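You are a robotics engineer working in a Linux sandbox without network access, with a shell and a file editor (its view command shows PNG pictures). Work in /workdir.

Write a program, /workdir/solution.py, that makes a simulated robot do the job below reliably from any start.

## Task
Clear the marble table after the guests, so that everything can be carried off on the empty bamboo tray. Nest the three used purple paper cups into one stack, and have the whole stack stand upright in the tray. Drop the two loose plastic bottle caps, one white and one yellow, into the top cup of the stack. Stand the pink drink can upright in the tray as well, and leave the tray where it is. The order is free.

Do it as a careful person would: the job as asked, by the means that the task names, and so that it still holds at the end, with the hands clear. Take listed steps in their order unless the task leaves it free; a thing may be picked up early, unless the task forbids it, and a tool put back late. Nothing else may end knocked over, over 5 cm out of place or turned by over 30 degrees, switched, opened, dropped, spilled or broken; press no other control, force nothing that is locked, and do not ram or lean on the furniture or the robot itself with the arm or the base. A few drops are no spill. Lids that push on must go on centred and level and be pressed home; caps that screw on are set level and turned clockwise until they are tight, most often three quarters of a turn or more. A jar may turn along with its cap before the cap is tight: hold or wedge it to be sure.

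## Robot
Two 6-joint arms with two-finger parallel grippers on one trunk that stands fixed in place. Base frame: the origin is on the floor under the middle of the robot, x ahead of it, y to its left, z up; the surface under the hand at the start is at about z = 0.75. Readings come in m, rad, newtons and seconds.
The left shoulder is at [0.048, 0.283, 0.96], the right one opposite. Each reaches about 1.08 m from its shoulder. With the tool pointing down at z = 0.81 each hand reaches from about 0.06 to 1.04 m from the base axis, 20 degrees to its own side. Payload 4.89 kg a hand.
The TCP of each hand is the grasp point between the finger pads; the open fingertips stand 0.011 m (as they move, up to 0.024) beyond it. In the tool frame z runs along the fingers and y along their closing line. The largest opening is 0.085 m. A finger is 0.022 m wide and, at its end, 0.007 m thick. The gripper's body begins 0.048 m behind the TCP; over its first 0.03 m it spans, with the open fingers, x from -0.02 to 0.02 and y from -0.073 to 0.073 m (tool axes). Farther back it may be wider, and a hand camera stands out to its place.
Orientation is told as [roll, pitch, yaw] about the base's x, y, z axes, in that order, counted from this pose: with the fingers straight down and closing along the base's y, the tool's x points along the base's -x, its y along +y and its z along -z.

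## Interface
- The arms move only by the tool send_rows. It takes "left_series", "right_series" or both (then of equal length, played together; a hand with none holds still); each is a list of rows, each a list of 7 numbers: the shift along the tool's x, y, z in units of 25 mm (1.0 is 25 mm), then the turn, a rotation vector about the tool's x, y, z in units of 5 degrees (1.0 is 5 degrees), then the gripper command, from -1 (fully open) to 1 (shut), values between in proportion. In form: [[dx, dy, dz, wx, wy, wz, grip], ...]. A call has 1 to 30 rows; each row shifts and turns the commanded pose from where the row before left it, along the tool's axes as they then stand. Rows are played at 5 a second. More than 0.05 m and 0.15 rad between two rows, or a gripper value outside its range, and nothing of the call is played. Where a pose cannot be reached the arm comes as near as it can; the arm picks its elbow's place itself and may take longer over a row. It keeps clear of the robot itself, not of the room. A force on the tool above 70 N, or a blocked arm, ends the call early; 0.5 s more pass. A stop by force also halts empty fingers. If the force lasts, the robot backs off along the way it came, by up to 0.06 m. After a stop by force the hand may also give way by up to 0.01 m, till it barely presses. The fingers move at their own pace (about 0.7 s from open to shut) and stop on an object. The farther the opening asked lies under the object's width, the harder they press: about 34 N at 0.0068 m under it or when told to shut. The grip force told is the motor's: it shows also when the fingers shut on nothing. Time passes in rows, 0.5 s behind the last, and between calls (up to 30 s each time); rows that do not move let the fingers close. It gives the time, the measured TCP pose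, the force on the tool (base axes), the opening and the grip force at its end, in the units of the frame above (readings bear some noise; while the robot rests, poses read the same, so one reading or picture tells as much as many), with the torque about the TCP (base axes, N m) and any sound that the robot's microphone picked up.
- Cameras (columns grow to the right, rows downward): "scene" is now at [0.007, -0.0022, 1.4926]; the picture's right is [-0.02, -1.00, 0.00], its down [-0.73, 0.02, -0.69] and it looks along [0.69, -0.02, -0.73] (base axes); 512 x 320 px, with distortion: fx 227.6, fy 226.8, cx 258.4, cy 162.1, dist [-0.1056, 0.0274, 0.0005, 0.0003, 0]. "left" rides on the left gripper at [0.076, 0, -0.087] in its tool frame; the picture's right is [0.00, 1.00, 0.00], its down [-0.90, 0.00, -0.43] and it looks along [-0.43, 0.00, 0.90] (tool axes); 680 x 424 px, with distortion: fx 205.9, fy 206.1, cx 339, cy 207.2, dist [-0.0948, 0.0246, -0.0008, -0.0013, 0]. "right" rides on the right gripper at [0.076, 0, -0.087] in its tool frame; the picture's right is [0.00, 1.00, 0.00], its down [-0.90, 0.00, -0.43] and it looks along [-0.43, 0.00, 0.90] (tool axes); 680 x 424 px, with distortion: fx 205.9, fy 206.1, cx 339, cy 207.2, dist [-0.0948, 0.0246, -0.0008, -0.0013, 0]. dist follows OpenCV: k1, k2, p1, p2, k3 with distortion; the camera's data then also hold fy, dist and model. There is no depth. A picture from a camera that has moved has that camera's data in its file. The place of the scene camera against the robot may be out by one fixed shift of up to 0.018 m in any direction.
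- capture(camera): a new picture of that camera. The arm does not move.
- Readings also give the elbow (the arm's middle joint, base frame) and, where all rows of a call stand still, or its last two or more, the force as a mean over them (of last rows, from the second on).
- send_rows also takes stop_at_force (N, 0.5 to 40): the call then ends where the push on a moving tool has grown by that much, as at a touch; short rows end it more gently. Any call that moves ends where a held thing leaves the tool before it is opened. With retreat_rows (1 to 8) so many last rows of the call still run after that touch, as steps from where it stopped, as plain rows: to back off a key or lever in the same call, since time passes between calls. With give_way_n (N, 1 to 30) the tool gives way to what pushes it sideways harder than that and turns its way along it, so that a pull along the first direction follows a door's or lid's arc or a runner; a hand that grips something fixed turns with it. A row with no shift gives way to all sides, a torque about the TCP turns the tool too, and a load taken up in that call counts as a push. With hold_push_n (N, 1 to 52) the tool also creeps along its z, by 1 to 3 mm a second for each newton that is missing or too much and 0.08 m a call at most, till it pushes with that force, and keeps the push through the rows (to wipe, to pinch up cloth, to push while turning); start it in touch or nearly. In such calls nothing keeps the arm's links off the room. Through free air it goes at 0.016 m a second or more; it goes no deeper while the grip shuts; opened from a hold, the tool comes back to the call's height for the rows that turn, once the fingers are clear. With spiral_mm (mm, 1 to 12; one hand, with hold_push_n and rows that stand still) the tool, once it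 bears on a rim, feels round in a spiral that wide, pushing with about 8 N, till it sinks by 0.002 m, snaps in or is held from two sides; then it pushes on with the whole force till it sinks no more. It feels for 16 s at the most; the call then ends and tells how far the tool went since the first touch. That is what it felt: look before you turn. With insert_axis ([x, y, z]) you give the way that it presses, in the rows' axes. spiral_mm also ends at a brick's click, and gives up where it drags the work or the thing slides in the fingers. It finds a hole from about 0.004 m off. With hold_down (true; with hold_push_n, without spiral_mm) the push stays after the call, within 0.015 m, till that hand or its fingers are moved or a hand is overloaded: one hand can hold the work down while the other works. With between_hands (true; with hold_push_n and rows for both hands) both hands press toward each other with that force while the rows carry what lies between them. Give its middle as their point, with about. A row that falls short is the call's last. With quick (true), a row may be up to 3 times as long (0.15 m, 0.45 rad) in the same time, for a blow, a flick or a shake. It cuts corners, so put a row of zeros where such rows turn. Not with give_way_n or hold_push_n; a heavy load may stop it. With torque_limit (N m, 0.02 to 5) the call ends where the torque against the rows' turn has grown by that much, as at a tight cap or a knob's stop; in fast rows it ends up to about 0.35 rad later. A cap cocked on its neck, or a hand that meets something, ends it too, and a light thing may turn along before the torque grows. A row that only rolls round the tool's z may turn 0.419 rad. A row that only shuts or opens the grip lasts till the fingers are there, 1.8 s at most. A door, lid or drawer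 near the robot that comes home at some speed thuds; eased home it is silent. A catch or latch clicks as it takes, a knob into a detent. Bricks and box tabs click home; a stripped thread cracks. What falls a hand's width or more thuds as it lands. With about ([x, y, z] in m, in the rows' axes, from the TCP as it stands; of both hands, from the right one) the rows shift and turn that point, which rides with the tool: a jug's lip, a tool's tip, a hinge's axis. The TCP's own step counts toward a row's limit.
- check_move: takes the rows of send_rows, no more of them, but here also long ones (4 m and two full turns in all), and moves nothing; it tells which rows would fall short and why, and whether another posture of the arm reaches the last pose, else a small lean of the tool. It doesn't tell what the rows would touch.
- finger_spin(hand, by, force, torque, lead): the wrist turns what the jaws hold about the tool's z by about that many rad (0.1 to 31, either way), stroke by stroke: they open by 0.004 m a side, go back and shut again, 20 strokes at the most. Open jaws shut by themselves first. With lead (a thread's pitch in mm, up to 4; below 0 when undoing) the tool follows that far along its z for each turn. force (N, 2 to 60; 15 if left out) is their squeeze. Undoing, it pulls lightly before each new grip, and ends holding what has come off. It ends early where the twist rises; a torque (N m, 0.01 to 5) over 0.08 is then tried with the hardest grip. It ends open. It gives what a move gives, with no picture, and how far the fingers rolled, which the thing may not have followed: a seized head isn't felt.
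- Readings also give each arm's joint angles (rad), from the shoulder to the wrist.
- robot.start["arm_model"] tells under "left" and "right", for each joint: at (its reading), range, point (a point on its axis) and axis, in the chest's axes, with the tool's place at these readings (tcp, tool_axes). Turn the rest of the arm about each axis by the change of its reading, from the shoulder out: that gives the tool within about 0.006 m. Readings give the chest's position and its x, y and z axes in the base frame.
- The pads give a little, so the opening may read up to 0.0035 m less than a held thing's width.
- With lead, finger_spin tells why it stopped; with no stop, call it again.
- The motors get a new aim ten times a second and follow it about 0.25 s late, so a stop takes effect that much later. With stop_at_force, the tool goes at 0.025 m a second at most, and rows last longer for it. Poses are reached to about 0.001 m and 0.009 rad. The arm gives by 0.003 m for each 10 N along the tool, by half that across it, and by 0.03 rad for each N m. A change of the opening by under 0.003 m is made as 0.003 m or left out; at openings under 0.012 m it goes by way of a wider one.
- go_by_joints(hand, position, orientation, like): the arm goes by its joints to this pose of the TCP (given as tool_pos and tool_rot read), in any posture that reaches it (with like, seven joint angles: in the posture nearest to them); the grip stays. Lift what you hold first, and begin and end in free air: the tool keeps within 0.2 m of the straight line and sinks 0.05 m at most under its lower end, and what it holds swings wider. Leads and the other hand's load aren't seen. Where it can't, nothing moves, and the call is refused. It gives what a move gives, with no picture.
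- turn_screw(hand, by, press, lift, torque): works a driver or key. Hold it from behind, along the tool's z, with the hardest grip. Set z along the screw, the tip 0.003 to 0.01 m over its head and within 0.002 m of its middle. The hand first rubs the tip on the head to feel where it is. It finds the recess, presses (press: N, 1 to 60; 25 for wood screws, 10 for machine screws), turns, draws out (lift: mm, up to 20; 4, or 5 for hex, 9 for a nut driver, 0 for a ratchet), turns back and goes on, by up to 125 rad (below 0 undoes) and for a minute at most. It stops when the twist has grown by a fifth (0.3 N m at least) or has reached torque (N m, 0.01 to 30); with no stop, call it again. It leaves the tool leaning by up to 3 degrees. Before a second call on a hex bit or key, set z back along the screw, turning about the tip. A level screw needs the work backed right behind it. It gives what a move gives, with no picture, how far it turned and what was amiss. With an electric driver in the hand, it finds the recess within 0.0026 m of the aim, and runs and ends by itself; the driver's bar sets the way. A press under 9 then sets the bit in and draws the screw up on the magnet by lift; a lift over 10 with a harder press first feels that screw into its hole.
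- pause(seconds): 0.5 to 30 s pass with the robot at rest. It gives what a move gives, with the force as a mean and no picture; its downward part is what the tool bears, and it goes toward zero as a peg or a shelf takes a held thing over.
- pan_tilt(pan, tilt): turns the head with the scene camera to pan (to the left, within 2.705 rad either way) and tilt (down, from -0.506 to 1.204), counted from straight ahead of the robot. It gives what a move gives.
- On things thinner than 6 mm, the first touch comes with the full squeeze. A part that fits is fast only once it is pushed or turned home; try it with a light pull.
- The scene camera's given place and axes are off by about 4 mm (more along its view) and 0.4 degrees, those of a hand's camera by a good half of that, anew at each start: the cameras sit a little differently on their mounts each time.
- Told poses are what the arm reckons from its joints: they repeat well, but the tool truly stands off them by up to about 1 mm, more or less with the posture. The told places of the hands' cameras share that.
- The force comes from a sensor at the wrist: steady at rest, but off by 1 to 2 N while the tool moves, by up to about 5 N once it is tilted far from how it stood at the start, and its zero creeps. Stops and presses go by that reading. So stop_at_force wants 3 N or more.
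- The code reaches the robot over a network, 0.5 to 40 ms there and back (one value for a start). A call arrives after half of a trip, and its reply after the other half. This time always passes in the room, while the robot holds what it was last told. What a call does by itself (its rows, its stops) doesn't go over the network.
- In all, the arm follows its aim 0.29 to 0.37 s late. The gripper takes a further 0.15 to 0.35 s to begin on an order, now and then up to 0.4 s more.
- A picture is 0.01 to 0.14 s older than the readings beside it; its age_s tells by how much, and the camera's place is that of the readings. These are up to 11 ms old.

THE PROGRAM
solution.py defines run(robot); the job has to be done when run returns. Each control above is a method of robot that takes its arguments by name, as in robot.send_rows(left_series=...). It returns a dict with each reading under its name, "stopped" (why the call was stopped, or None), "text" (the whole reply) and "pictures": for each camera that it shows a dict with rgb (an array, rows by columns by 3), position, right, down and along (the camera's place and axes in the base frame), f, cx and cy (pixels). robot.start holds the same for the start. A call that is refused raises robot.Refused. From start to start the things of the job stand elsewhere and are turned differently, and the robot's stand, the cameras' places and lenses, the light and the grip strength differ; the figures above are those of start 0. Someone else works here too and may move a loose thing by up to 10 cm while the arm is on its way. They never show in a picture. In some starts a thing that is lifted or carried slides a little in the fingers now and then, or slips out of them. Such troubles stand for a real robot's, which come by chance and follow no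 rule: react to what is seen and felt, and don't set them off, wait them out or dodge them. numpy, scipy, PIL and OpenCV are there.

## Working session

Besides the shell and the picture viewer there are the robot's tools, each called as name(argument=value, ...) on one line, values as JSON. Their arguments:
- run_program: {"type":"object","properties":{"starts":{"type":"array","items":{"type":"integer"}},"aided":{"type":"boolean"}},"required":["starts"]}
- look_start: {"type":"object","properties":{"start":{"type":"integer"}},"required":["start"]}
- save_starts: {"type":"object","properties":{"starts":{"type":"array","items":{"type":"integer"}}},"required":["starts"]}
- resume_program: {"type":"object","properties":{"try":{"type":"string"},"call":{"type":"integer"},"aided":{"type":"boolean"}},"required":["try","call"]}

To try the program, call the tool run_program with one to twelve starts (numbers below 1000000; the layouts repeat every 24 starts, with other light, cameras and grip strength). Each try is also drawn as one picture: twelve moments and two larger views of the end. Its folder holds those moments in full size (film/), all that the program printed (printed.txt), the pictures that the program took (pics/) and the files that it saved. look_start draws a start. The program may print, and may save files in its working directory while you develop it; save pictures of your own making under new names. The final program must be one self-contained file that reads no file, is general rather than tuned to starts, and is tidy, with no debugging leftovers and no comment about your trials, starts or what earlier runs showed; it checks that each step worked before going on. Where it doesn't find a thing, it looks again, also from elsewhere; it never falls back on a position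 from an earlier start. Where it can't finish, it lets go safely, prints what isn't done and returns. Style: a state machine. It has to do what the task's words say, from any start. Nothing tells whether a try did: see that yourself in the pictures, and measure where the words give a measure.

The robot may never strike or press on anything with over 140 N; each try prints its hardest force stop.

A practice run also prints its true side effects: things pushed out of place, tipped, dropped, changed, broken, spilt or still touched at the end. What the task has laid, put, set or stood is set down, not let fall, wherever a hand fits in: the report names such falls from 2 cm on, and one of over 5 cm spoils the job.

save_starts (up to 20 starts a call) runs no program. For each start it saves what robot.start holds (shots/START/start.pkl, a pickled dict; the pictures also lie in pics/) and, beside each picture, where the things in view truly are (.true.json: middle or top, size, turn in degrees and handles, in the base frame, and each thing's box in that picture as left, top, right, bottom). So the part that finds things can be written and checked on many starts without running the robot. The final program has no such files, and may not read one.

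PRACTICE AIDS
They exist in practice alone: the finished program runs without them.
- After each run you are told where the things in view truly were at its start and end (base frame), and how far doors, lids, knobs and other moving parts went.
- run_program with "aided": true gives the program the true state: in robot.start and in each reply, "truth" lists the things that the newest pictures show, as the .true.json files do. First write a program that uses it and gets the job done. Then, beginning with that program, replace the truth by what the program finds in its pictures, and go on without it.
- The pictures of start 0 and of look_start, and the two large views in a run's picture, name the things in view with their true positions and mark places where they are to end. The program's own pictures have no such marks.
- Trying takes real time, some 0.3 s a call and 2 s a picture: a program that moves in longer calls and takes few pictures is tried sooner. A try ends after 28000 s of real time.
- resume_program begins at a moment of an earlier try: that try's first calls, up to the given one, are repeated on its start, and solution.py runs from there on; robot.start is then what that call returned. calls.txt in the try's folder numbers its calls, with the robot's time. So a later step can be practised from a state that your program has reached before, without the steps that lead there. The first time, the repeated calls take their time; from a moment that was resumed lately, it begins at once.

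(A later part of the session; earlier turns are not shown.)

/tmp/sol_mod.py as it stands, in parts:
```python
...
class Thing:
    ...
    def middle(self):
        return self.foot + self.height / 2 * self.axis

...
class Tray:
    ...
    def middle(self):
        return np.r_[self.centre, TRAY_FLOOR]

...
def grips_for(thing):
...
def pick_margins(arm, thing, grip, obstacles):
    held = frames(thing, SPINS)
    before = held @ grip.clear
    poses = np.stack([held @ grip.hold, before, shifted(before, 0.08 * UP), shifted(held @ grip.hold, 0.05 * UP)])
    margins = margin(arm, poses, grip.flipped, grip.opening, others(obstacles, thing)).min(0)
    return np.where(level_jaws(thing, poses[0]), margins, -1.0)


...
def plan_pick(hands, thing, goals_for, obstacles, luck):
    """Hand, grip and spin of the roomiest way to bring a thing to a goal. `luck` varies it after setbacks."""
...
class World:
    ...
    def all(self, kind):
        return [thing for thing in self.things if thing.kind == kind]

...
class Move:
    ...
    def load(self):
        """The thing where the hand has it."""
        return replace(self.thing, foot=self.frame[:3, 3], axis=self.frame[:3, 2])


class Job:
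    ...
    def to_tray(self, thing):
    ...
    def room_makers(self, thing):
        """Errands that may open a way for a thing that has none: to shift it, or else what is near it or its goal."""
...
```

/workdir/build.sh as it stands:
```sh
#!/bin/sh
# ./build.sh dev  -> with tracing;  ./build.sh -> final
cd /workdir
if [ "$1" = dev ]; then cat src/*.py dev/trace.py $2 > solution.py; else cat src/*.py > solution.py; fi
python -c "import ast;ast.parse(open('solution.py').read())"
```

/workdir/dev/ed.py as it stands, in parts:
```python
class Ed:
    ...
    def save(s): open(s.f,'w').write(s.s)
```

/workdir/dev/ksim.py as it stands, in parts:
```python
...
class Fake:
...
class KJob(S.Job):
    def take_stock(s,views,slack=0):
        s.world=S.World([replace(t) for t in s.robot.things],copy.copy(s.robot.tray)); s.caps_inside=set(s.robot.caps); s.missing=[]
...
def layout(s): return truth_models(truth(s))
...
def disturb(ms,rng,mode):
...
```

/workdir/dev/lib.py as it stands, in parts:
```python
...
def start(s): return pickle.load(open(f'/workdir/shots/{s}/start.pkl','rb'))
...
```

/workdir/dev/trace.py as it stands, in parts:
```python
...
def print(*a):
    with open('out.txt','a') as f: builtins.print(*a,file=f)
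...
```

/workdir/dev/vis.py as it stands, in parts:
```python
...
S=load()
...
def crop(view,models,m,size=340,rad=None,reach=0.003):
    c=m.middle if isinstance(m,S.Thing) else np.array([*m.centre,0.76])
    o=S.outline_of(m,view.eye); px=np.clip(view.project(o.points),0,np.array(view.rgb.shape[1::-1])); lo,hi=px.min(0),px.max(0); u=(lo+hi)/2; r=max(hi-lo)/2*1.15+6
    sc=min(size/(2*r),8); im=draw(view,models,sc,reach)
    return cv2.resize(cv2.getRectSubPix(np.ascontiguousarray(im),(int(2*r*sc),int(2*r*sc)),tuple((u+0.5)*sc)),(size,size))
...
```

```bash
cd /workdir && pkill -f ksim.py; cat > dev/kct.py <<'EOF'
from ksim import *
# first decision only: is there any errand for a can that lies in the tray?
def first(arg):
    s,seed=arg; ms=layout(s); disturb(ms,np.random.default_rng([s,seed]),'cantray'); r=Fake(start(s),ms); j=KJob(r); r.job=j; j.take_stock([])
    pl=[t.middle for t in layout(s) if isinstance(t,S.Thing)]; c=np.mean(pl,0); j.inland=[(p+c)/2 for p in pl]; j.table_places=j.inland+pl
    can=j.world.all('can')[0]; t0=time.process_time()
    pk=max(S.pick_margins(h.arm,can,g,j.obstacles).max() for h in j.hands for g in S.grips_for(can))
    for i,(t,gf) in enumerate([j.to_tray(can)]+j.room_makers(can)[:2]):
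        p=S.plan_pick(j.hands,t,gf,j.obstacles,j.luck)
        if p: return arg,i,round(p[1].cost,3),round(pk,3),round(time.process_time()-t0)
    return arg,None,None,round(pk,3),round(time.process_time()-t0),can.middle[:2].round(2).tolist(),can.axis.round(1).tolist()
if __name__=='__main__':
    with Pool(2) as p: R=p.map(first,[(s,k) for s in range(24) for k in range(int(sys.argv[1]))],1)
    print(collections.Counter((r[1],r[2]) for r in R),'cpu max',max(r[4] for r in R))
    for r in R:
        if r[1] is None: print(r)
EOF
cd dev && time timeout 560 python kct.py 2
```

```text
Counter({(None, None): 15, (0, 0.0): 12, (2, 0.01): 12, (2, 0.026): 5, (0, 0.004): 4}) cpu max 14
((4, 0), None, None, np.float64(-0.002), 8, [0.95, 0.07], [-1.0, -0.3, 0.0])
((4, 1), None, None, np.float64(-0.011), 8, [0.99, 0.06], [-1.0, 0.3, 0.0])
((8, 1), None, None, np.float64(-0.015), 6, [1.06, 0.11], [1.0, 0.0, 0.0])
((9, 1), None, None, np.float64(0.022), 9, [1.01, 0.06], [0.9, -0.5, 0.0])
((14, 0), None, None, np.float64(-0.048), 9, [1.02, -0.04], [0.9, 0.5, 0.0])
((14, 1), None, None, np.float64(-0.024), 9, [1.01, 0.07], [-0.5, -0.9, 0.0])
((15, 0), None, None, np.float64(-0.179), 7, [1.06, 0.07], [0.3, 1.0, 0.0])
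((15, 1), None, None, np.float64(-0.097), 7, [1.02, 0.17], [0.5, 0.9, 0.0])
((16, 0), None, None, np.float64(-0.151), 8, [1.04, 0.19], [-0.0, -1.0, 0.0])
((16, 1), None, None, np.float64(-0.002), 8, [0.99, 0.13], [-1.0, 0.0, 0.0])
((19, 0), None, None, np.float64(-0.002), 7, [1.01, 0.03], [-0.7, 0.7, 0.0])
((19, 1), None, None, np.float64(-0.041), 7, [1.04, 0.01], [0.5, 0.9, 0.0])
((20, 1), None, None, np.float64(-0.001), 9, [0.97, 0.26], [-1.0, -0.3, 0.0])
((22, 1), None, None, np.float64(-0.002), 12, [0.95, 0.08], [-0.7, -0.7, 0.0])
((23, 0), None, None, np.float64(-0.032), 11, [0.98, 0.22], [0.0, 1.0, 0.0])
real	3m54.756s
user	7m8.944s
sys	0m19.161s
```

```bash
cd /workdir && ./build.sh dev && (nohup sh -c 'python dev/ksim.py plain,move,cup 1; python dev/ksim.py slip 4' > /tmp/k_all2.txt 2>&1 &) ; echo started
```

```text
started
```

resume_program(try="022_start2023", call=94)

```text
start 2023: the program ran to its end; ended at 475 s after 249 calls; force stops 0; side effects: none; picture: runs/024_start2023/film.png
truly, at the start (base frame, m): used paper cup middle [0.724, 0.023, 0.827], turned -59.0 degrees; cup near top [0.673, -0.124, 0.759], turned -126.0 degrees; used paper cup middle [0.67, -0.33, 0.827], turned 15.0 degrees; cup far top [0.724, 0.023, 0.759], turned -59.0 degrees; used paper cup middle [0.673, -0.124, 0.827], turned -126.0 degrees; bamboo tray top [0.842, 0.23, 0.756], turned 179.0 degrees; lid middle [0.54, -0.338, 0.757], turned -90.0 degrees; cup right top [0.67, -0.33, 0.759], turned 15.0 degrees; lid middle [0.56, 0.102, 0.757], turned -90.0 degrees; drink can middle [0.611, 0.205, 0.807], turned 76.0 degrees
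truly, at the end (base frame, m): used paper cup middle [0.771, 0.199, 0.851], turned -169.0 degrees; cup near top [0.771, 0.199, 0.765], turned -127.0 degrees; used paper cup middle [0.771, 0.199, 0.864], turned 66.0 degrees; cup far top [0.771, 0.199, 0.782], turned -169.0 degrees; used paper cup middle [0.771, 0.199, 0.833], turned -127.0 degrees; bamboo tray top [0.842, 0.23, 0.756], turned 179.0 degrees; cup right top [0.771, 0.199, 0.796], turned 66.0 degrees; drink can middle [0.851, 0.261, 0.813], turned 65.0 degrees
['Done.']
```

run_program(starts=[2023])

```text
start 2023: the program ran to its end; ended at 287 s after 210 calls; force stops 0; side effects: none; picture: runs/025_start2023/film.png
truly, at the start (base frame, m): used paper cup middle [0.724, 0.023, 0.827], turned -59.0 degrees; cup near top [0.673, -0.124, 0.759], turned -126.0 degrees; used paper cup middle [0.67, -0.33, 0.827], turned 15.0 degrees; cup far top [0.724, 0.023, 0.759], turned -59.0 degrees; used paper cup middle [0.673, -0.124, 0.827], turned -126.0 degrees; bamboo tray top [0.842, 0.23, 0.756], turned 179.0 degrees; lid middle [0.54, -0.338, 0.757], turned -90.0 degrees; cup right top [0.67, -0.33, 0.759], turned 15.0 degrees; lid middle [0.56, 0.102, 0.757], turned -90.0 degrees; drink can middle [0.611, 0.205, 0.807], turned 76.0 degrees
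truly, at the end (base frame, m): used paper cup middle [0.772, 0.198, 0.851], turned -40.0 degrees; cup near top [0.772, 0.198, 0.765], turned -122.0 degrees; used paper cup middle [0.772, 0.198, 0.865], turned 50.0 degrees; cup far top [0.772, 0.198, 0.783], turned -40.0 degrees; used paper cup middle [0.772, 0.198, 0.833], turned -122.0 degrees; bamboo tray top [0.842, 0.23, 0.756], turned 180.0 degrees; cup right top [0.772, 0.198, 0.796], turned 50.0 degrees; drink can middle [0.85, 0.26, 0.813], turned 62.0 degrees
['Done.']
```

```bash
cd /workdir && for i in $(seq 56); do pgrep -f dev/ksim.py >/dev/null || break; sleep 10; done; cut -c1-250 /tmp/k_all2.txt; ./build.sh && cp solution.py dev/final_v2.py && awk 'length > 120 {print FNR": "length}' solution.py; grep -n "open(\|truth\|_LOG" solution.py; wc -l solution.py
```

```text
72 done 72 cpu 6.1
96 done 96 cpu 9.4
1774 solution.py
```

run_program(starts=[30007,30014,30021,30028,30035,30042,30049,30056,30063,30070,30077,30084])

```text
start 30007: the program ran to its end; ended at 292 s after 210 calls; force stops 0; side effects: none; picture: runs/026_start30007/film.png
truly, at the start (base frame, m): used paper cup middle [0.724, 0.023, 0.827], turned -59.0 degrees; used paper cup middle [0.67, -0.33, 0.827], turned 15.0 degrees; cup far top [0.724, 0.023, 0.759], turned -59.0 degrees; used paper cup middle [0.673, -0.124, 0.827], turned -126.0 degrees; bamboo tray top [0.842, 0.23, 0.756], turned 179.0 degrees; lid middle [0.54, -0.338, 0.757], turned -90.0 degrees; cup right top [0.67, -0.33, 0.759], turned 15.0 degrees; lid middle [0.56, 0.102, 0.757], turned -90.0 degrees; drink can middle [0.611, 0.205, 0.807], turned 76.0 degrees
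truly, at the end (base frame, m): used paper cup middle [0.77, 0.199, 0.851], turned -43.0 degrees; cup near top [0.769, 0.199, 0.765], turned -127.0 degrees; used paper cup middle [0.77, 0.199, 0.865], turned 64.0 degrees; cup far top [0.77, 0.199, 0.783], turned -43.0 degrees; used paper cup middle [0.769, 0.199, 0.833], turned -127.0 degrees; bamboo tray top [0.842, 0.23, 0.756], turned 179.0 degrees; cup right top [0.77, 0.199, 0.797], turned 64.0 degrees; drink can middle [0.853, 0.26, 0.813], turned 66.0 degrees
Done.

start 30014: the program ran to its end; ended at 293 s after 213 calls; force stops 0; side effects: none; picture: runs/026_start30014/film.png
truly, at the start (base frame, m): used paper cup middle [0.723, 0.261, 0.827], turned 44.0 degrees; cup near top [0.725, -0.138, 0.759], turned 159.0 degrees; used paper cup middle [0.574, -0.265, 0.827], turned -23.0 degrees; cup far top [0.723, 0.261, 0.759], turned 44.0 degrees; used paper cup middle [0.725, -0.138, 0.827], turned 159.0 degrees; bamboo tray top [1.014, 0.028, 0.756], turned -74.0 degrees; lid middle [0.54, -0.384, 0.757], turned -90.0 degrees; cup right top [0.574, -0.265, 0.759], turned -23.0 degrees; lid middle [0.56, 0.056, 0.757], turned -90.0 degrees; drink can middle [0.573, 0.216, 0.807], turned 168.0 degrees
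truly, at the end (base frame, m): used paper cup middle [1.003, -0.05, 0.852], turned 60.0 degrees; cup near top [1.003, -0.05, 0.765], turned 158.0 degrees; used paper cup middle [1.003, -0.05, 0.867], turned -51.0 degrees; cup far top [1.003, -0.05, 0.783], turned 60.0 degrees; used paper cup middle [1.003, -0.05, 0.833], turned 158.0 degrees; bamboo tray top [1.014, 0.028, 0.756], turned -74.0 degrees; cup right top [1.003, -0.05, 0.799], turned -51.0 degrees; drink can middle [0.965, 0.087, 0.813], turned 124.0 degrees
Done.

start 30021: the program ran to its end; ended at 313 s after 234 calls; force stops 0; side effects: none; picture: runs/026_start30021/film.png
truly, at the start (base frame, m): used paper cup middle [0.637, 0.086, 0.827], turned -11.0 degrees; cup near top [0.643, -0.121, 0.759], turned -93.0 degrees; used paper cup middle [0.628, -0.347, 0.827], turned 126.0 degrees; used paper cup middle [0.643, -0.121, 0.827], turned -93.0 degrees; bamboo tray top [1.062, 0.284, 0.756], turned -109.0 degrees; lid middle [0.54, -0.239, 0.757], turned -90.0 degrees; cup right top [0.628, -0.347, 0.759], turned 126.0 degrees; lid middle [0.56, 0.201, 0.757], turned -90.0 degrees; drink can middle [0.583, 0.436, 0.807], turned 75.0 degrees
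truly, at the end (base frame, m): used paper cup middle [1.053, 0.359, 0.851], turned 18.0 degrees; cup near top [1.053, 0.359, 0.765], turned -78.0 degrees; used paper cup middle [1.053, 0.359, 0.868], turned 138.0 degrees; cup far top [1.053, 0.359, 0.782], turned 18.0 degrees; used paper cup middle [1.053, 0.359, 0.833], turned -78.0 degrees; bamboo tray top [1.062, 0.284, 0.756], turned -109.0 degrees; cup right top [1.053, 0.359, 0.8], turned 138.0 degrees; drink can middle [1.013, 0.229, 0.813], turned 16.0 degrees
Setback: the fingers did not close on the cup
Done.

start 30028: the program ran to its end; ended at 299 s after 215 calls; force stops 0; side effects: none; picture: runs/026_start30028/film.png
truly, at the start (base frame, m): used paper cup middle [0.617, 0.22, 0.827], turned -125.0 degrees; cup near top [0.605, -0.103, 0.759], turned 140.0 degrees; used paper cup middle [0.688, -0.289, 0.827], turned -110.0 degrees; cup far top [0.617, 0.22, 0.759], turned -125.0 degrees; used paper cup middle [0.605, -0.103, 0.827], turned 140.0 degrees; bamboo tray top [0.988, 0.044, 0.756], turned 24.0 degrees; lid middle [0.497, -0.25, 0.757], turned -90.0 degrees; cup right top [0.688, -0.289, 0.759], turned -110.0 degrees; lid middle [0.517, 0.19, 0.757], turned -90.0 degrees; drink can middle [0.551, 0.523, 0.807], turned 77.0 degrees
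truly, at the end (base frame, m): used paper cup middle [0.935, -0.013, 0.849], turned -112.0 degrees; cup near top [0.935, -0.013, 0.765], turned 155.0 degrees; used paper cup middle [0.935, -0.013, 0.867], turned -65.0 degrees; cup far top [0.935, -0.013, 0.781], turned -112.0 degrees; used paper cup middle [0.935, -0.013, 0.833], turned 155.0 degrees; bamboo tray top [0.988, 0.044, 0.756], turned 24.0 degrees; cup right top [0.935, -0.013, 0.799], turned -65.0 degrees; drink can middle [0.981, 0.08, 0.813], turned -13.0 degrees
Done.

start 30035: the program ran to its end; ended at 294 s after 214 calls; force stops 0; side effects: none; picture: runs/026_start30035/film.png
truly, at the start (base frame, m): used paper cup middle [0.736, 0.03, 0.827], turned 114.0 degrees; cup near top [0.761, -0.139, 0.759], turned -114.0 degrees; used paper cup middle [0.803, -0.334, 0.827], turned 31.0 degrees; cup far top [0.736, 0.03, 0.759], turned 114.0 degrees; used paper cup middle [0.761, -0.139, 0.827], turned -114.0 degrees; bamboo tray top [1.014, 0.259, 0.756], turned 159.0 degrees; lid middle [0.675, -0.3, 0.757], turned -90.0 degrees; cup right top [0.803, -0.334, 0.759], turned 31.0 degrees; lid middle [0.695, 0.14, 0.757], turned -90.0 degrees; drink can middle [0.775, 0.332, 0.807], turned 99.0 degrees
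truly, at the end (base frame, m): used paper cup middle [0.959, 0.313, 0.847], turned -168.0 degrees; cup near top [0.959, 0.313, 0.765], turned -96.0 degrees; used paper cup middle [0.959, 0.313, 0.865], turned 77.0 degrees; cup far top [0.959, 0.313, 0.778], turned -168.0 degrees; used paper cup middle [0.959, 0.313, 0.833], turned -96.0 degrees; bamboo tray top [1.014, 0.259, 0.756], turned 159.0 degrees; cup right top [0.959, 0.314, 0.796], turned 77.0 degrees; drink can middle [1.001, 0.23, 0.813], turned 84.0 degrees
Done.

start 30042: the program ran to its end; ended at 309 s after 226 calls; force stops 0; side effects: none; picture: runs/026_start30042/film.png
truly, at the start (base frame, m): used paper cup middle [0.608, 0.236, 0.827], turned 146.0 degrees; used paper cup middle [0.723, -0.342, 0.827], turned 102.0 degrees; cup far top [0.608, 0.236, 0.759], turned 146.0 degrees; used paper cup middle [0.597, -0.017, 0.827], turned 93.0 degrees; bamboo tray top [1.008, 0.223, 0.756], turned 36.0 degrees; lid middle [0.59, -0.317, 0.757], turned -90.0 degrees; cup right top [0.723, -0.342, 0.759], turned 102.0 degrees; lid middle [0.61, 0.123, 0.757], turned -90.0 degrees; drink can middle [0.562, 0.47, 0.807], turned 116.0 degrees
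truly, at the end (base frame, m): used paper cup middle [0.968, 0.157, 0.847], turned -169.0 degrees; cup near top [0.968, 0.157, 0.765], turned 137.0 degrees; used paper cup middle [0.968, 0.157, 0.865], turned 163.0 degrees; cup far top [0.968, 0.157, 0.778], turned -169.0 degrees; used paper cup middle [0.968, 0.157, 0.833], turned 137.0 degrees; bamboo tray top [1.008, 0.223, 0.756], turned 36.0 degrees; cup right top [0.968, 0.157, 0.796], turned 163.0 degrees; drink can middle [0.996, 0.253, 0.813], turned 41.0 degrees
Setback: the cup is not where it was
Done.

start 30049: the program ran to its end; ended at 284 s after 209 calls; force stops 0; side effects: none; picture: runs/026_start30049/film.png
truly, at the start (base frame, m): used paper cup middle [0.602, 0.078, 0.827], turned 131.0 degrees; used paper cup middle [0.746, -0.27, 0.827], turned -30.0 degrees; used paper cup middle [0.627, -0.102, 0.827], turned -19.0 degrees; bamboo tray top [0.866, 0.21, 0.756], turned 83.0 degrees; lid middle [0.547, -0.25, 0.757], turned -90.0 degrees; cup right top [0.746, -0.27, 0.759], turned -30.0 degrees; lid middle [0.567, 0.19, 0.757], turned -90.0 degrees; drink can middle [0.597, 0.382, 0.807], turned -30.0 degrees
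truly, at the end (base frame, m): used paper cup middle [0.825, 0.142, 0.847], turned 128.0 degrees; cup near top [0.825, 0.142, 0.765], turned -34.0 degrees; used paper cup middle [0.825, 0.142, 0.86], turned -52.0 degrees; cup far top [0.825, 0.142, 0.778], turned 128.0 degrees; used paper cup middle [0.825, 0.142, 0.833], turned -34.0 degrees; bamboo tray top [0.866, 0.21, 0.756], turned 83.0 degrees; cup right top [0.825, 0.142, 0.792], turned -52.0 degrees; drink can middle [0.838, 0.284, 0.813], turned -60.0 degrees
Done.

start 30056: the program ran to its end; ended at 315 s after 230 calls; force stops 0; side effects: none; picture: runs/026_start30056/film.png
truly, at the start (base frame, m): used paper cup middle [0.77, 0.3, 0.827], turned -161.0 degrees; cup near top [0.77, 0.055, 0.759], turned -31.0 degrees; used paper cup middle [0.643, -0.101, 0.827], turned -62.0 degrees; cup far top [0.77, 0.3, 0.759], turned -161.0 degrees; used paper cup middle [0.77, 0.055, 0.827], turned -31.0 degrees; bamboo tray top [1.05, 0.118, 0.756], turned -149.0 degrees; lid middle [0.551, -0.25, 0.757], turned -90.0 degrees; cup right top [0.643, -0.101, 0.759], turned -62.0 degrees; lid middle [0.571, 0.19, 0.757], turned -90.0 degrees; drink can middle [0.564, 0.464, 0.807], turned 91.0 degrees
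truly, at the end (base frame, m): used paper cup middle [0.985, 0.088, 0.847], turned 179.0 degrees; cup near top [0.985, 0.088, 0.765], turned -2.0 degrees; used paper cup middle [0.985, 0.088, 0.864], turned -79.0 degrees; cup far top [0.985, 0.088, 0.778], turned 179.0 degrees; used paper cup middle [0.985, 0.088, 0.833], turned -2.0 degrees; bamboo tray top [1.05, 0.118, 0.756], turned -149.0 degrees; cup right top [0.985, 0.088, 0.796], turned -79.0 degrees; drink can middle [1.053, 0.154, 0.813], turned 43.0 degrees
Setback: the left arm stopped: stopped in row 7 (left hand): the held thing left the tool; the commanded pose is now the measured one
Done.

start 30063: the program ran to its end; ended at 286 s after 211 calls; force stops 0; side effects: none; picture: runs/026_start30063/film.png
truly, at the start (base frame, m): used paper cup middle [0.65, -0.013, 0.827], turned 89.0 degrees; cup near top [0.785, -0.113, 0.759], turned 98.0 degrees; used paper cup middle [0.742, -0.287, 0.827], turned 94.0 degrees; used paper cup middle [0.785, -0.113, 0.827], turned 98.0 degrees; bamboo tray top [1.045, 0.122, 0.756], turned -120.0 degrees; lid middle [0.59, -0.346, 0.757], turned -90.0 degrees; cup right top [0.742, -0.287, 0.759], turned 94.0 degrees; lid middle [0.61, 0.094, 0.757], turned -90.0 degrees; drink can middle [0.751, 0.259, 0.807], turned 73.0 degrees
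truly, at the end (base frame, m): used paper cup middle [1.051, 0.195, 0.847], turned 60.0 degrees; cup near top [1.051, 0.195, 0.765], turned 97.0 degrees; used paper cup middle [1.051, 0.195, 0.86], turned 150.0 degrees; cup far top [1.051, 0.195, 0.778], turned 60.0 degrees; used paper cup middle [1.051, 0.195, 0.833], turned 97.0 degrees; bamboo tray top [1.045, 0.122, 0.756], turned -120.0 degrees; cup right top [1.051, 0.195, 0.792], turned 150.0 degrees; drink can middle [0.984, 0.076, 0.813], turned 43.0 degrees
Done.

start 30070: the program ran to its end; ended at 285 s after 208 calls; force stops 0; side effects: none; picture: runs/026_start30070/film.png
truly, at the start (base frame, m): used paper cup middle [0.648, 0.094, 0.827], turned -143.0 degrees; used paper cup middle [0.658, -0.309, 0.827], turned 14.0 degrees; cup far top [0.648, 0.094, 0.759], turned -143.0 degrees; used paper cup middle [0.565, -0.065, 0.827], turned -166.0 degrees; bamboo tray top [0.976, 0.028, 0.756], turned -108.0 degrees; lid middle [0.503, -0.3, 0.757], turned -90.0 degrees; cup right top [0.658, -0.309, 0.759], turned 14.0 degrees; lid middle [0.523, 0.14, 0.757], turned -90.0 degrees; drink can middle [0.709, 0.401, 0.807], turned -28.0 degrees
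truly, at the end (base frame, m): used paper cup middle [0.932, -0.01, 0.85], turned -128.0 degrees; cup near top [0.932, -0.01, 0.765], turned -151.0 degrees; used paper cup middle [0.932, -0.01, 0.865], turned 71.0 degrees; cup far top [0.932, -0.01, 0.782], turned -128.0 degrees; used paper cup middle [0.932, -0.01, 0.833], turned -151.0 degrees; bamboo tray top [0.976, 0.028, 0.756], turned -108.0 degrees; cup right top [0.932, -0.01, 0.797], turned 71.0 degrees; drink can middle [0.969, 0.104, 0.813], turned -58.0 degrees
Done.

start 30077: the program ran to its end; ended at 288 s after 211 calls; force stops 0; side effects: none; picture: runs/026_start30077/film.png
truly, at the start (base frame, m): used paper cup middle [0.563, 0.113, 0.827], turned 166.0 degrees; used paper cup middle [0.536, -0.239, 0.827], turned 31.0 degrees; cup far top [0.563, 0.113, 0.759], turned 166.0 degrees; used paper cup middle [0.621, -0.069, 0.827], turned -59.0 degrees; bamboo tray top [1.006, -0.048, 0.756], turned 128.0 degrees; lid middle [0.44, -0.313, 0.757], turned -90.0 degrees; cup right top [0.536, -0.239, 0.759], turned 31.0 degrees; lid middle [0.46, 0.127, 0.757], turned -90.0 degrees; drink can middle [0.597, 0.328, 0.807], turned 81.0 degrees
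truly, at the end (base frame, m): used paper cup middle [1.017, -0.115, 0.849], turned 177.0 degrees; cup near top [1.017, -0.115, 0.765], turned -60.0 degrees; used paper cup middle [1.017, -0.115, 0.862], turned 15.0 degrees; cup far top [1.017, -0.115, 0.781], turned 177.0 degrees; used paper cup middle [1.017, -0.115, 0.833], turned -60.0 degrees; bamboo tray top [1.006, -0.048, 0.756], turned 128.0 degrees; cup right top [1.017, -0.115, 0.794], turned 15.0 degrees; drink can middle [0.939, -0.011, 0.813], turned 21.0 degrees
Done.

start 30084: the program ran to its end; ended at 288 s after 209 calls; force stops 0; side effects: none; picture: runs/026_start30084/film.png
truly, at the start (base frame, m): used paper cup middle [0.632, 0.106, 0.827], turned 106.0 degrees; cup near top [0.694, -0.131, 0.759], turned -19.0 degrees; used paper cup middle [0.668, -0.32, 0.827], turned -102.0 degrees; used paper cup middle [0.694, -0.131, 0.827], turned -19.0 degrees; bamboo tray top [0.927, 0.197, 0.756], turned -151.0 degrees; lid middle [0.514, -0.35, 0.757], turned -90.0 degrees; cup right top [0.668, -0.32, 0.759], turned -102.0 degrees; lid middle [0.534, 0.09, 0.757], turned -90.0 degrees; drink can middle [0.624, 0.411, 0.807], turned -51.0 degrees
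truly, at the end (base frame, m): used paper cup middle [0.876, 0.133, 0.85], turned 155.0 degrees; cup near top [0.876, 0.133, 0.765], turned -4.0 degrees; used paper cup middle [0.876, 0.133, 0.865], turned -41.0 degrees; cup far top [0.876, 0.133, 0.781], turned 155.0 degrees; used paper cup middle [0.876, 0.133, 0.833], turned -4.0 degrees; bamboo tray top [0.927, 0.197, 0.756], turned -151.0 degrees; cup right top [0.876, 0.133, 0.797], turned -41.0 degrees; drink can middle [0.92, 0.226, 0.813], turned -96.0 degrees
Done.
```

```bash
cd /workdir && python dev/inside.py 026 && python - <<'EOF'
import numpy as np, glob
from PIL import Image, ImageDraw
R={30007:((.842,.23,179),(.769,.199),(.853,.26)),30014:((1.014,.028,-74),(1.003,-.05),(.965,.087)),30021:((1.062,.284,-109),(1.053,.359),(1.013,.229)),30028:((.988,.044,24),(.935,-.013),(.981,.08)),30035:((1.014,.259,159),(.959,.313),(1.001,.23)),30042:((1.008,.223,36),(.968,.157),(.996,.253)),30049:((.866,.21,83),(.825,.142),(.838,.284)),30056:((1.05,.118,-149),(.985,.088),(1.053,.154)),30063:((1.045,.122,-120),(1.051,.195),(.984,.076)),30070:((.976,.028,-108),(.932,-.01),(.969,.104)),30077:((1.006,-.048,128),(1.017,-.115),(.939,-.011)),30084:((.927,.197,-151),(.876,.133),(.92,.226))}
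out=[]
for s,((x,y,a),c,k) in R.items():
    a=np.radians(a); M=np.array([[np.cos(a),-np.sin(a)],[np.sin(a),np.cos(a)]])
    g=lambda p:(np.array([.126,.086])-np.abs((np.array(p)-(x,y))@M)).min()
    out.append((g(c)-.032,g(k)-.033,np.linalg.norm(np.subtract(c,k))-.033-.041))
print('least gap mm: stack-wall, can-wall, stack-can',np.round(np.min(out,0)*1000))
a=Image.open('v/a.png').resize((900,600)); a.save('v/a.png')
S=Image.new('RGB',(1280,600))
for r,s in enumerate((30021,30042,30056)):
    fs=sorted(glob.glob(f'runs/026_start{s}/film/*.png')); print(s,[f.split('_')[-1][:-4] for f in fs])
    L=[l.split() for l in open(f'runs/026_start{s}/calls.txt')]
    sc=[f for f in sorted(glob.glob(f'runs/026_start{s}/pics/*scene.png'))]
    import json
    print([f.split('/')[-1][:3] for f in sc])
EOF
```

```text
24
least gap mm: stack-wall, can-wall, stack-can [18. 16. 19.]
30021 ['0s', '26s', '63s', '83s', '117s', '133s', '170s', '198s', '240s', '271s', '312s', '313s']
['000', '006', '025', '046', '051', '062', '079', '100', '105', '116', '136', '141', '146', '156', '171', '175', '186', '202', '206', '217', '241', '246', '258', '261']
30042 ['0s', '26s', '64s', '82s', '105s', '140s', '168s', '206s', '234s', '255s', '308s', '309s']
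['000', '006', '025', '038', '059', '064', '075', '098', '103', '114', '134', '139', '149', '166', '170', '181', '196', '200', '211', '233', '238', '250', '253']
30056 ['0s', '26s', '66s', '85s', '106s', '125s', '176s', '197s', '221s', '252s', '310s', '315s']
['000', '006', '025', '046', '051', '062', '083', '088', '099', '123', '141', '146', '156', '173', '177', '188', '203', '207', '217', '236', '241', '253', '256']
```

View /workdir/v/a.png

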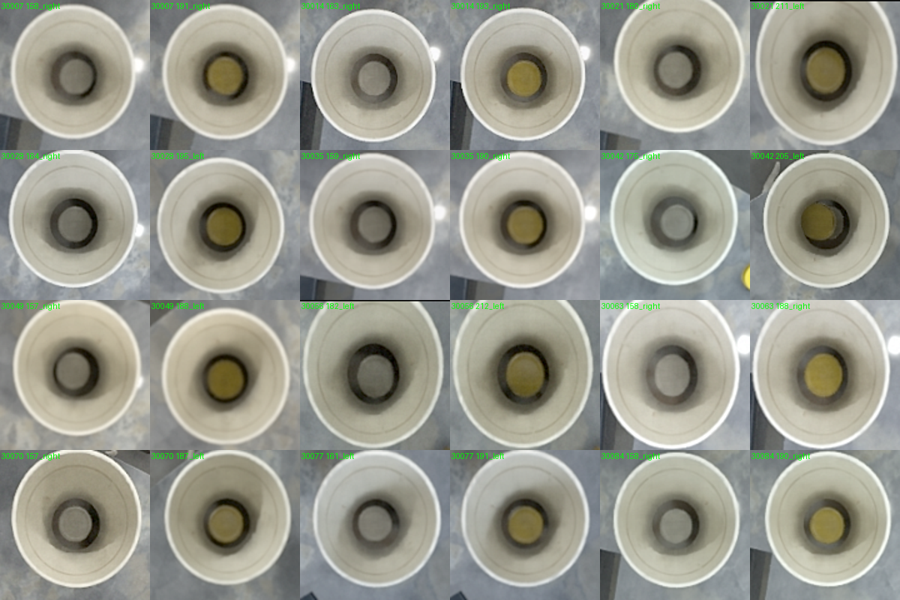

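View /workdir/runs/026_start30056/film.png

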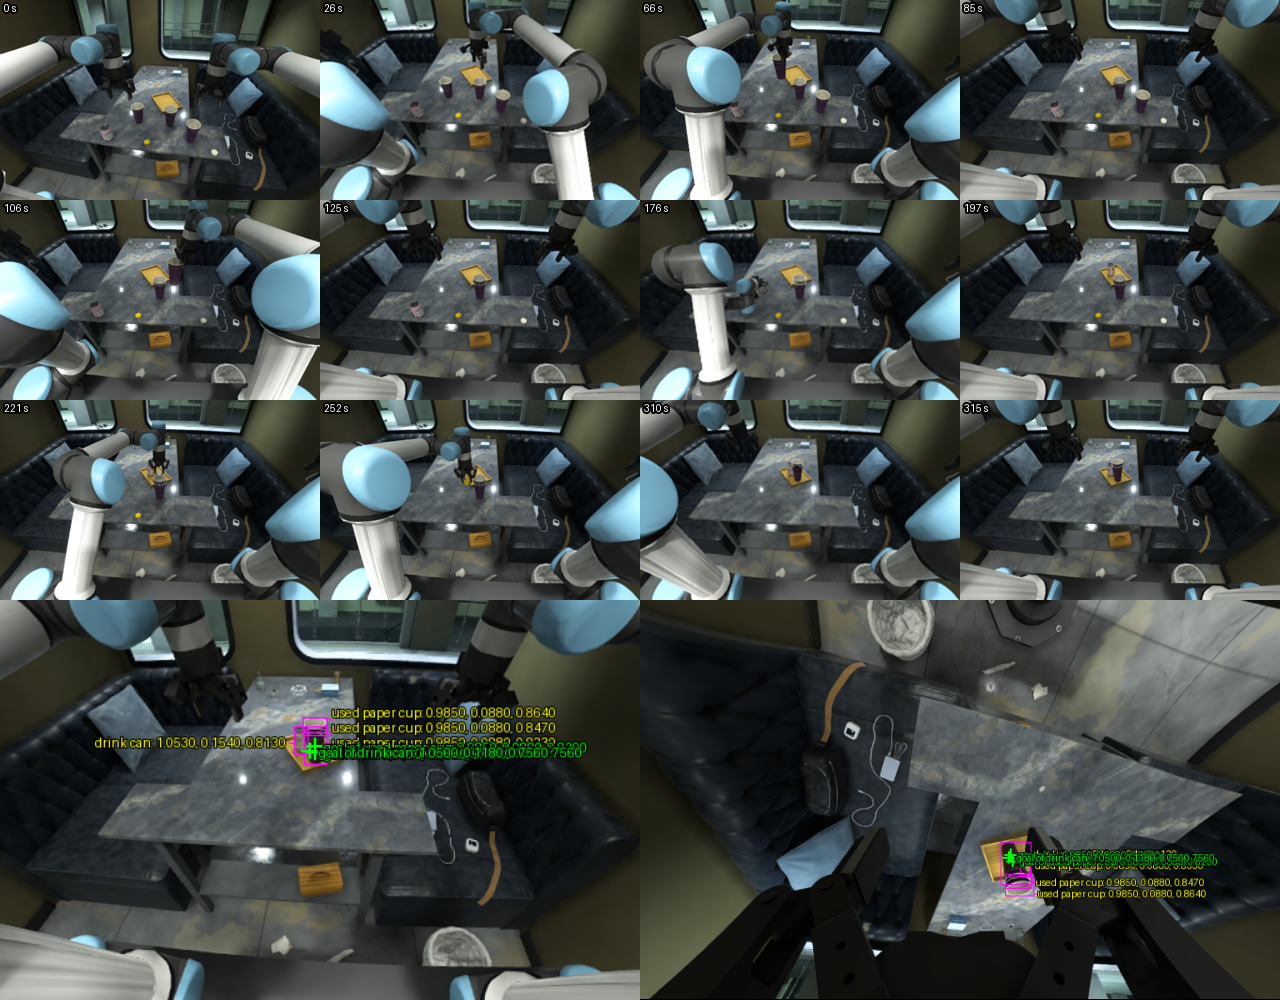

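```bash
cd /workdir && python - <<'EOF'
from PIL import Image, ImageDraw
S=Image.new('RGB',(1200,560))
for c,(s,ns) in enumerate(((30056,('099','123')),(30021,('062','079')),(30042,('025','038')))):
    for r,n in enumerate(ns):
        im=Image.open(f'runs/026_start{s}/pics/{n}_scene.png').convert('RGB').crop((106,50,406,260)).resize((400,280),Image.BICUBIC)
        ImageDraw.Draw(im).text((3,3),f'{s} {n}',fill=(0,255,0)); S.paste(im,(400*c,280*r))
S.save('v/a.png')
EOF
cmp solution.py runs/026_start30056/solution.py && echo same file; grep -n "#" solution.py | grep -v -- "# ----" 
```

```text
same file
19:# Sizes of the things, in metres.
804:# Kinds of edge: weights on the step in red, green and blue from outside to inside, and on its size.
805:# They are scaled so that a clear edge answers with about 1 once the marble reads mid grey.
1172:# Colours as log(red / green), log(blue / green) and a tolerance.
```

View /workdir/v/a.png

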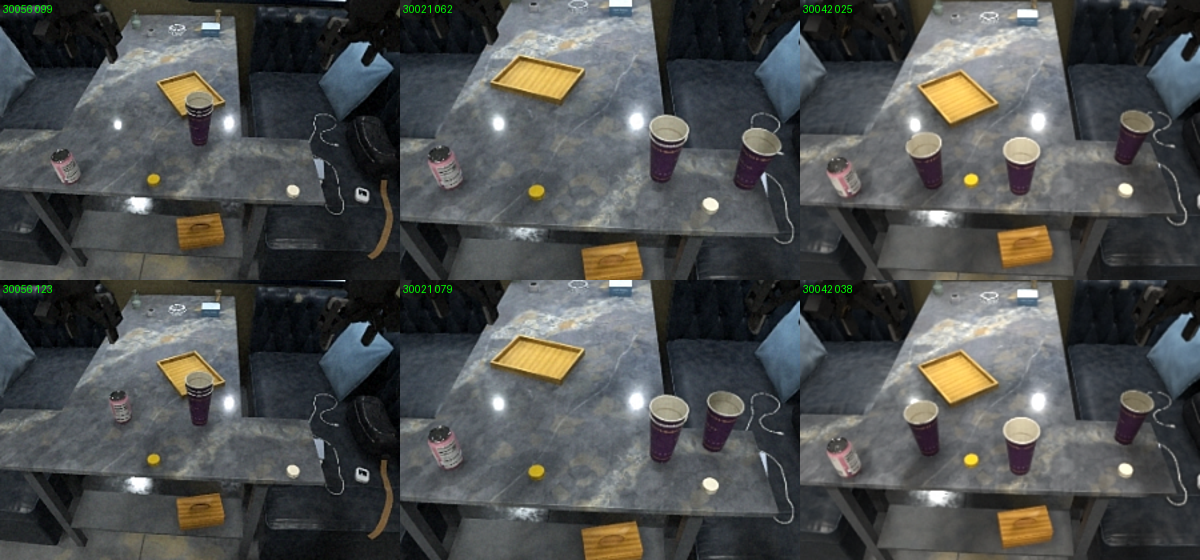

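```bash
cd /workdir && python dev/inside.py 022_start201 022_start2020 022_start2021 022_start2022 025 && python -c "
from PIL import Image
a=Image.open('v/a.png'); a.resize((a.width*2//3,a.height*2//3)).save('v/a.png')"; cmp solution.py dev/final_v2.py && echo final in place
```

```text
24
final in place
```

View /workdir/v/a.png

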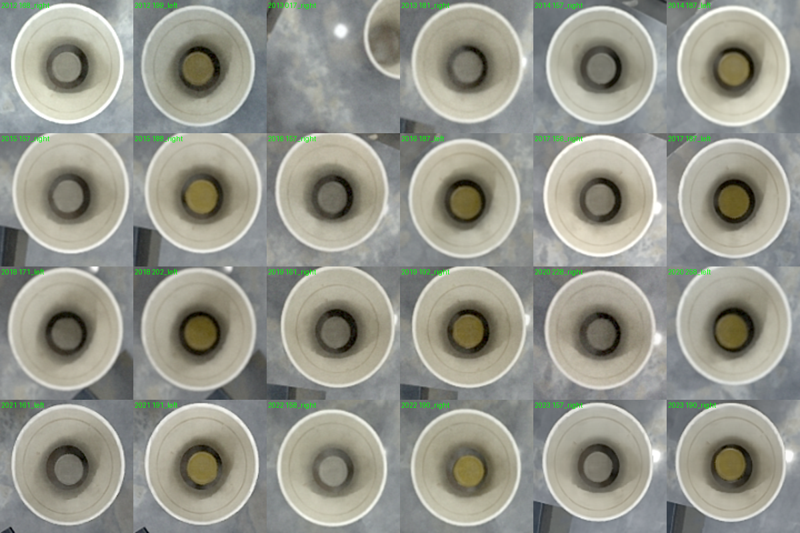

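```bash
cd /workdir && python - <<'EOF'
import glob,json
from PIL import Image
fs=[f for f in sorted(glob.glob('runs/022_start2013/pics/*.json')) if 'scene' not in f and 1.11<json.load(open(f))['position'][2]<1.21 and abs(json.load(open(f))['position'][0]-0.643)<0.02 and abs(json.load(open(f))['position'][1]+0.121)<0.02]
print(fs); Image.open(fs[-1][:-5]+'.png').crop((220,10,460,220)).save('v/a.png')
EOF
```

```text
['runs/022_start2013/pics/181_right.json', 'runs/022_start2013/pics/212_left.json']
```

View /workdir/v/a.png

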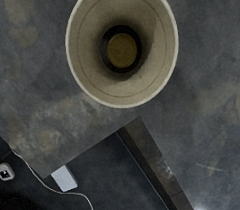

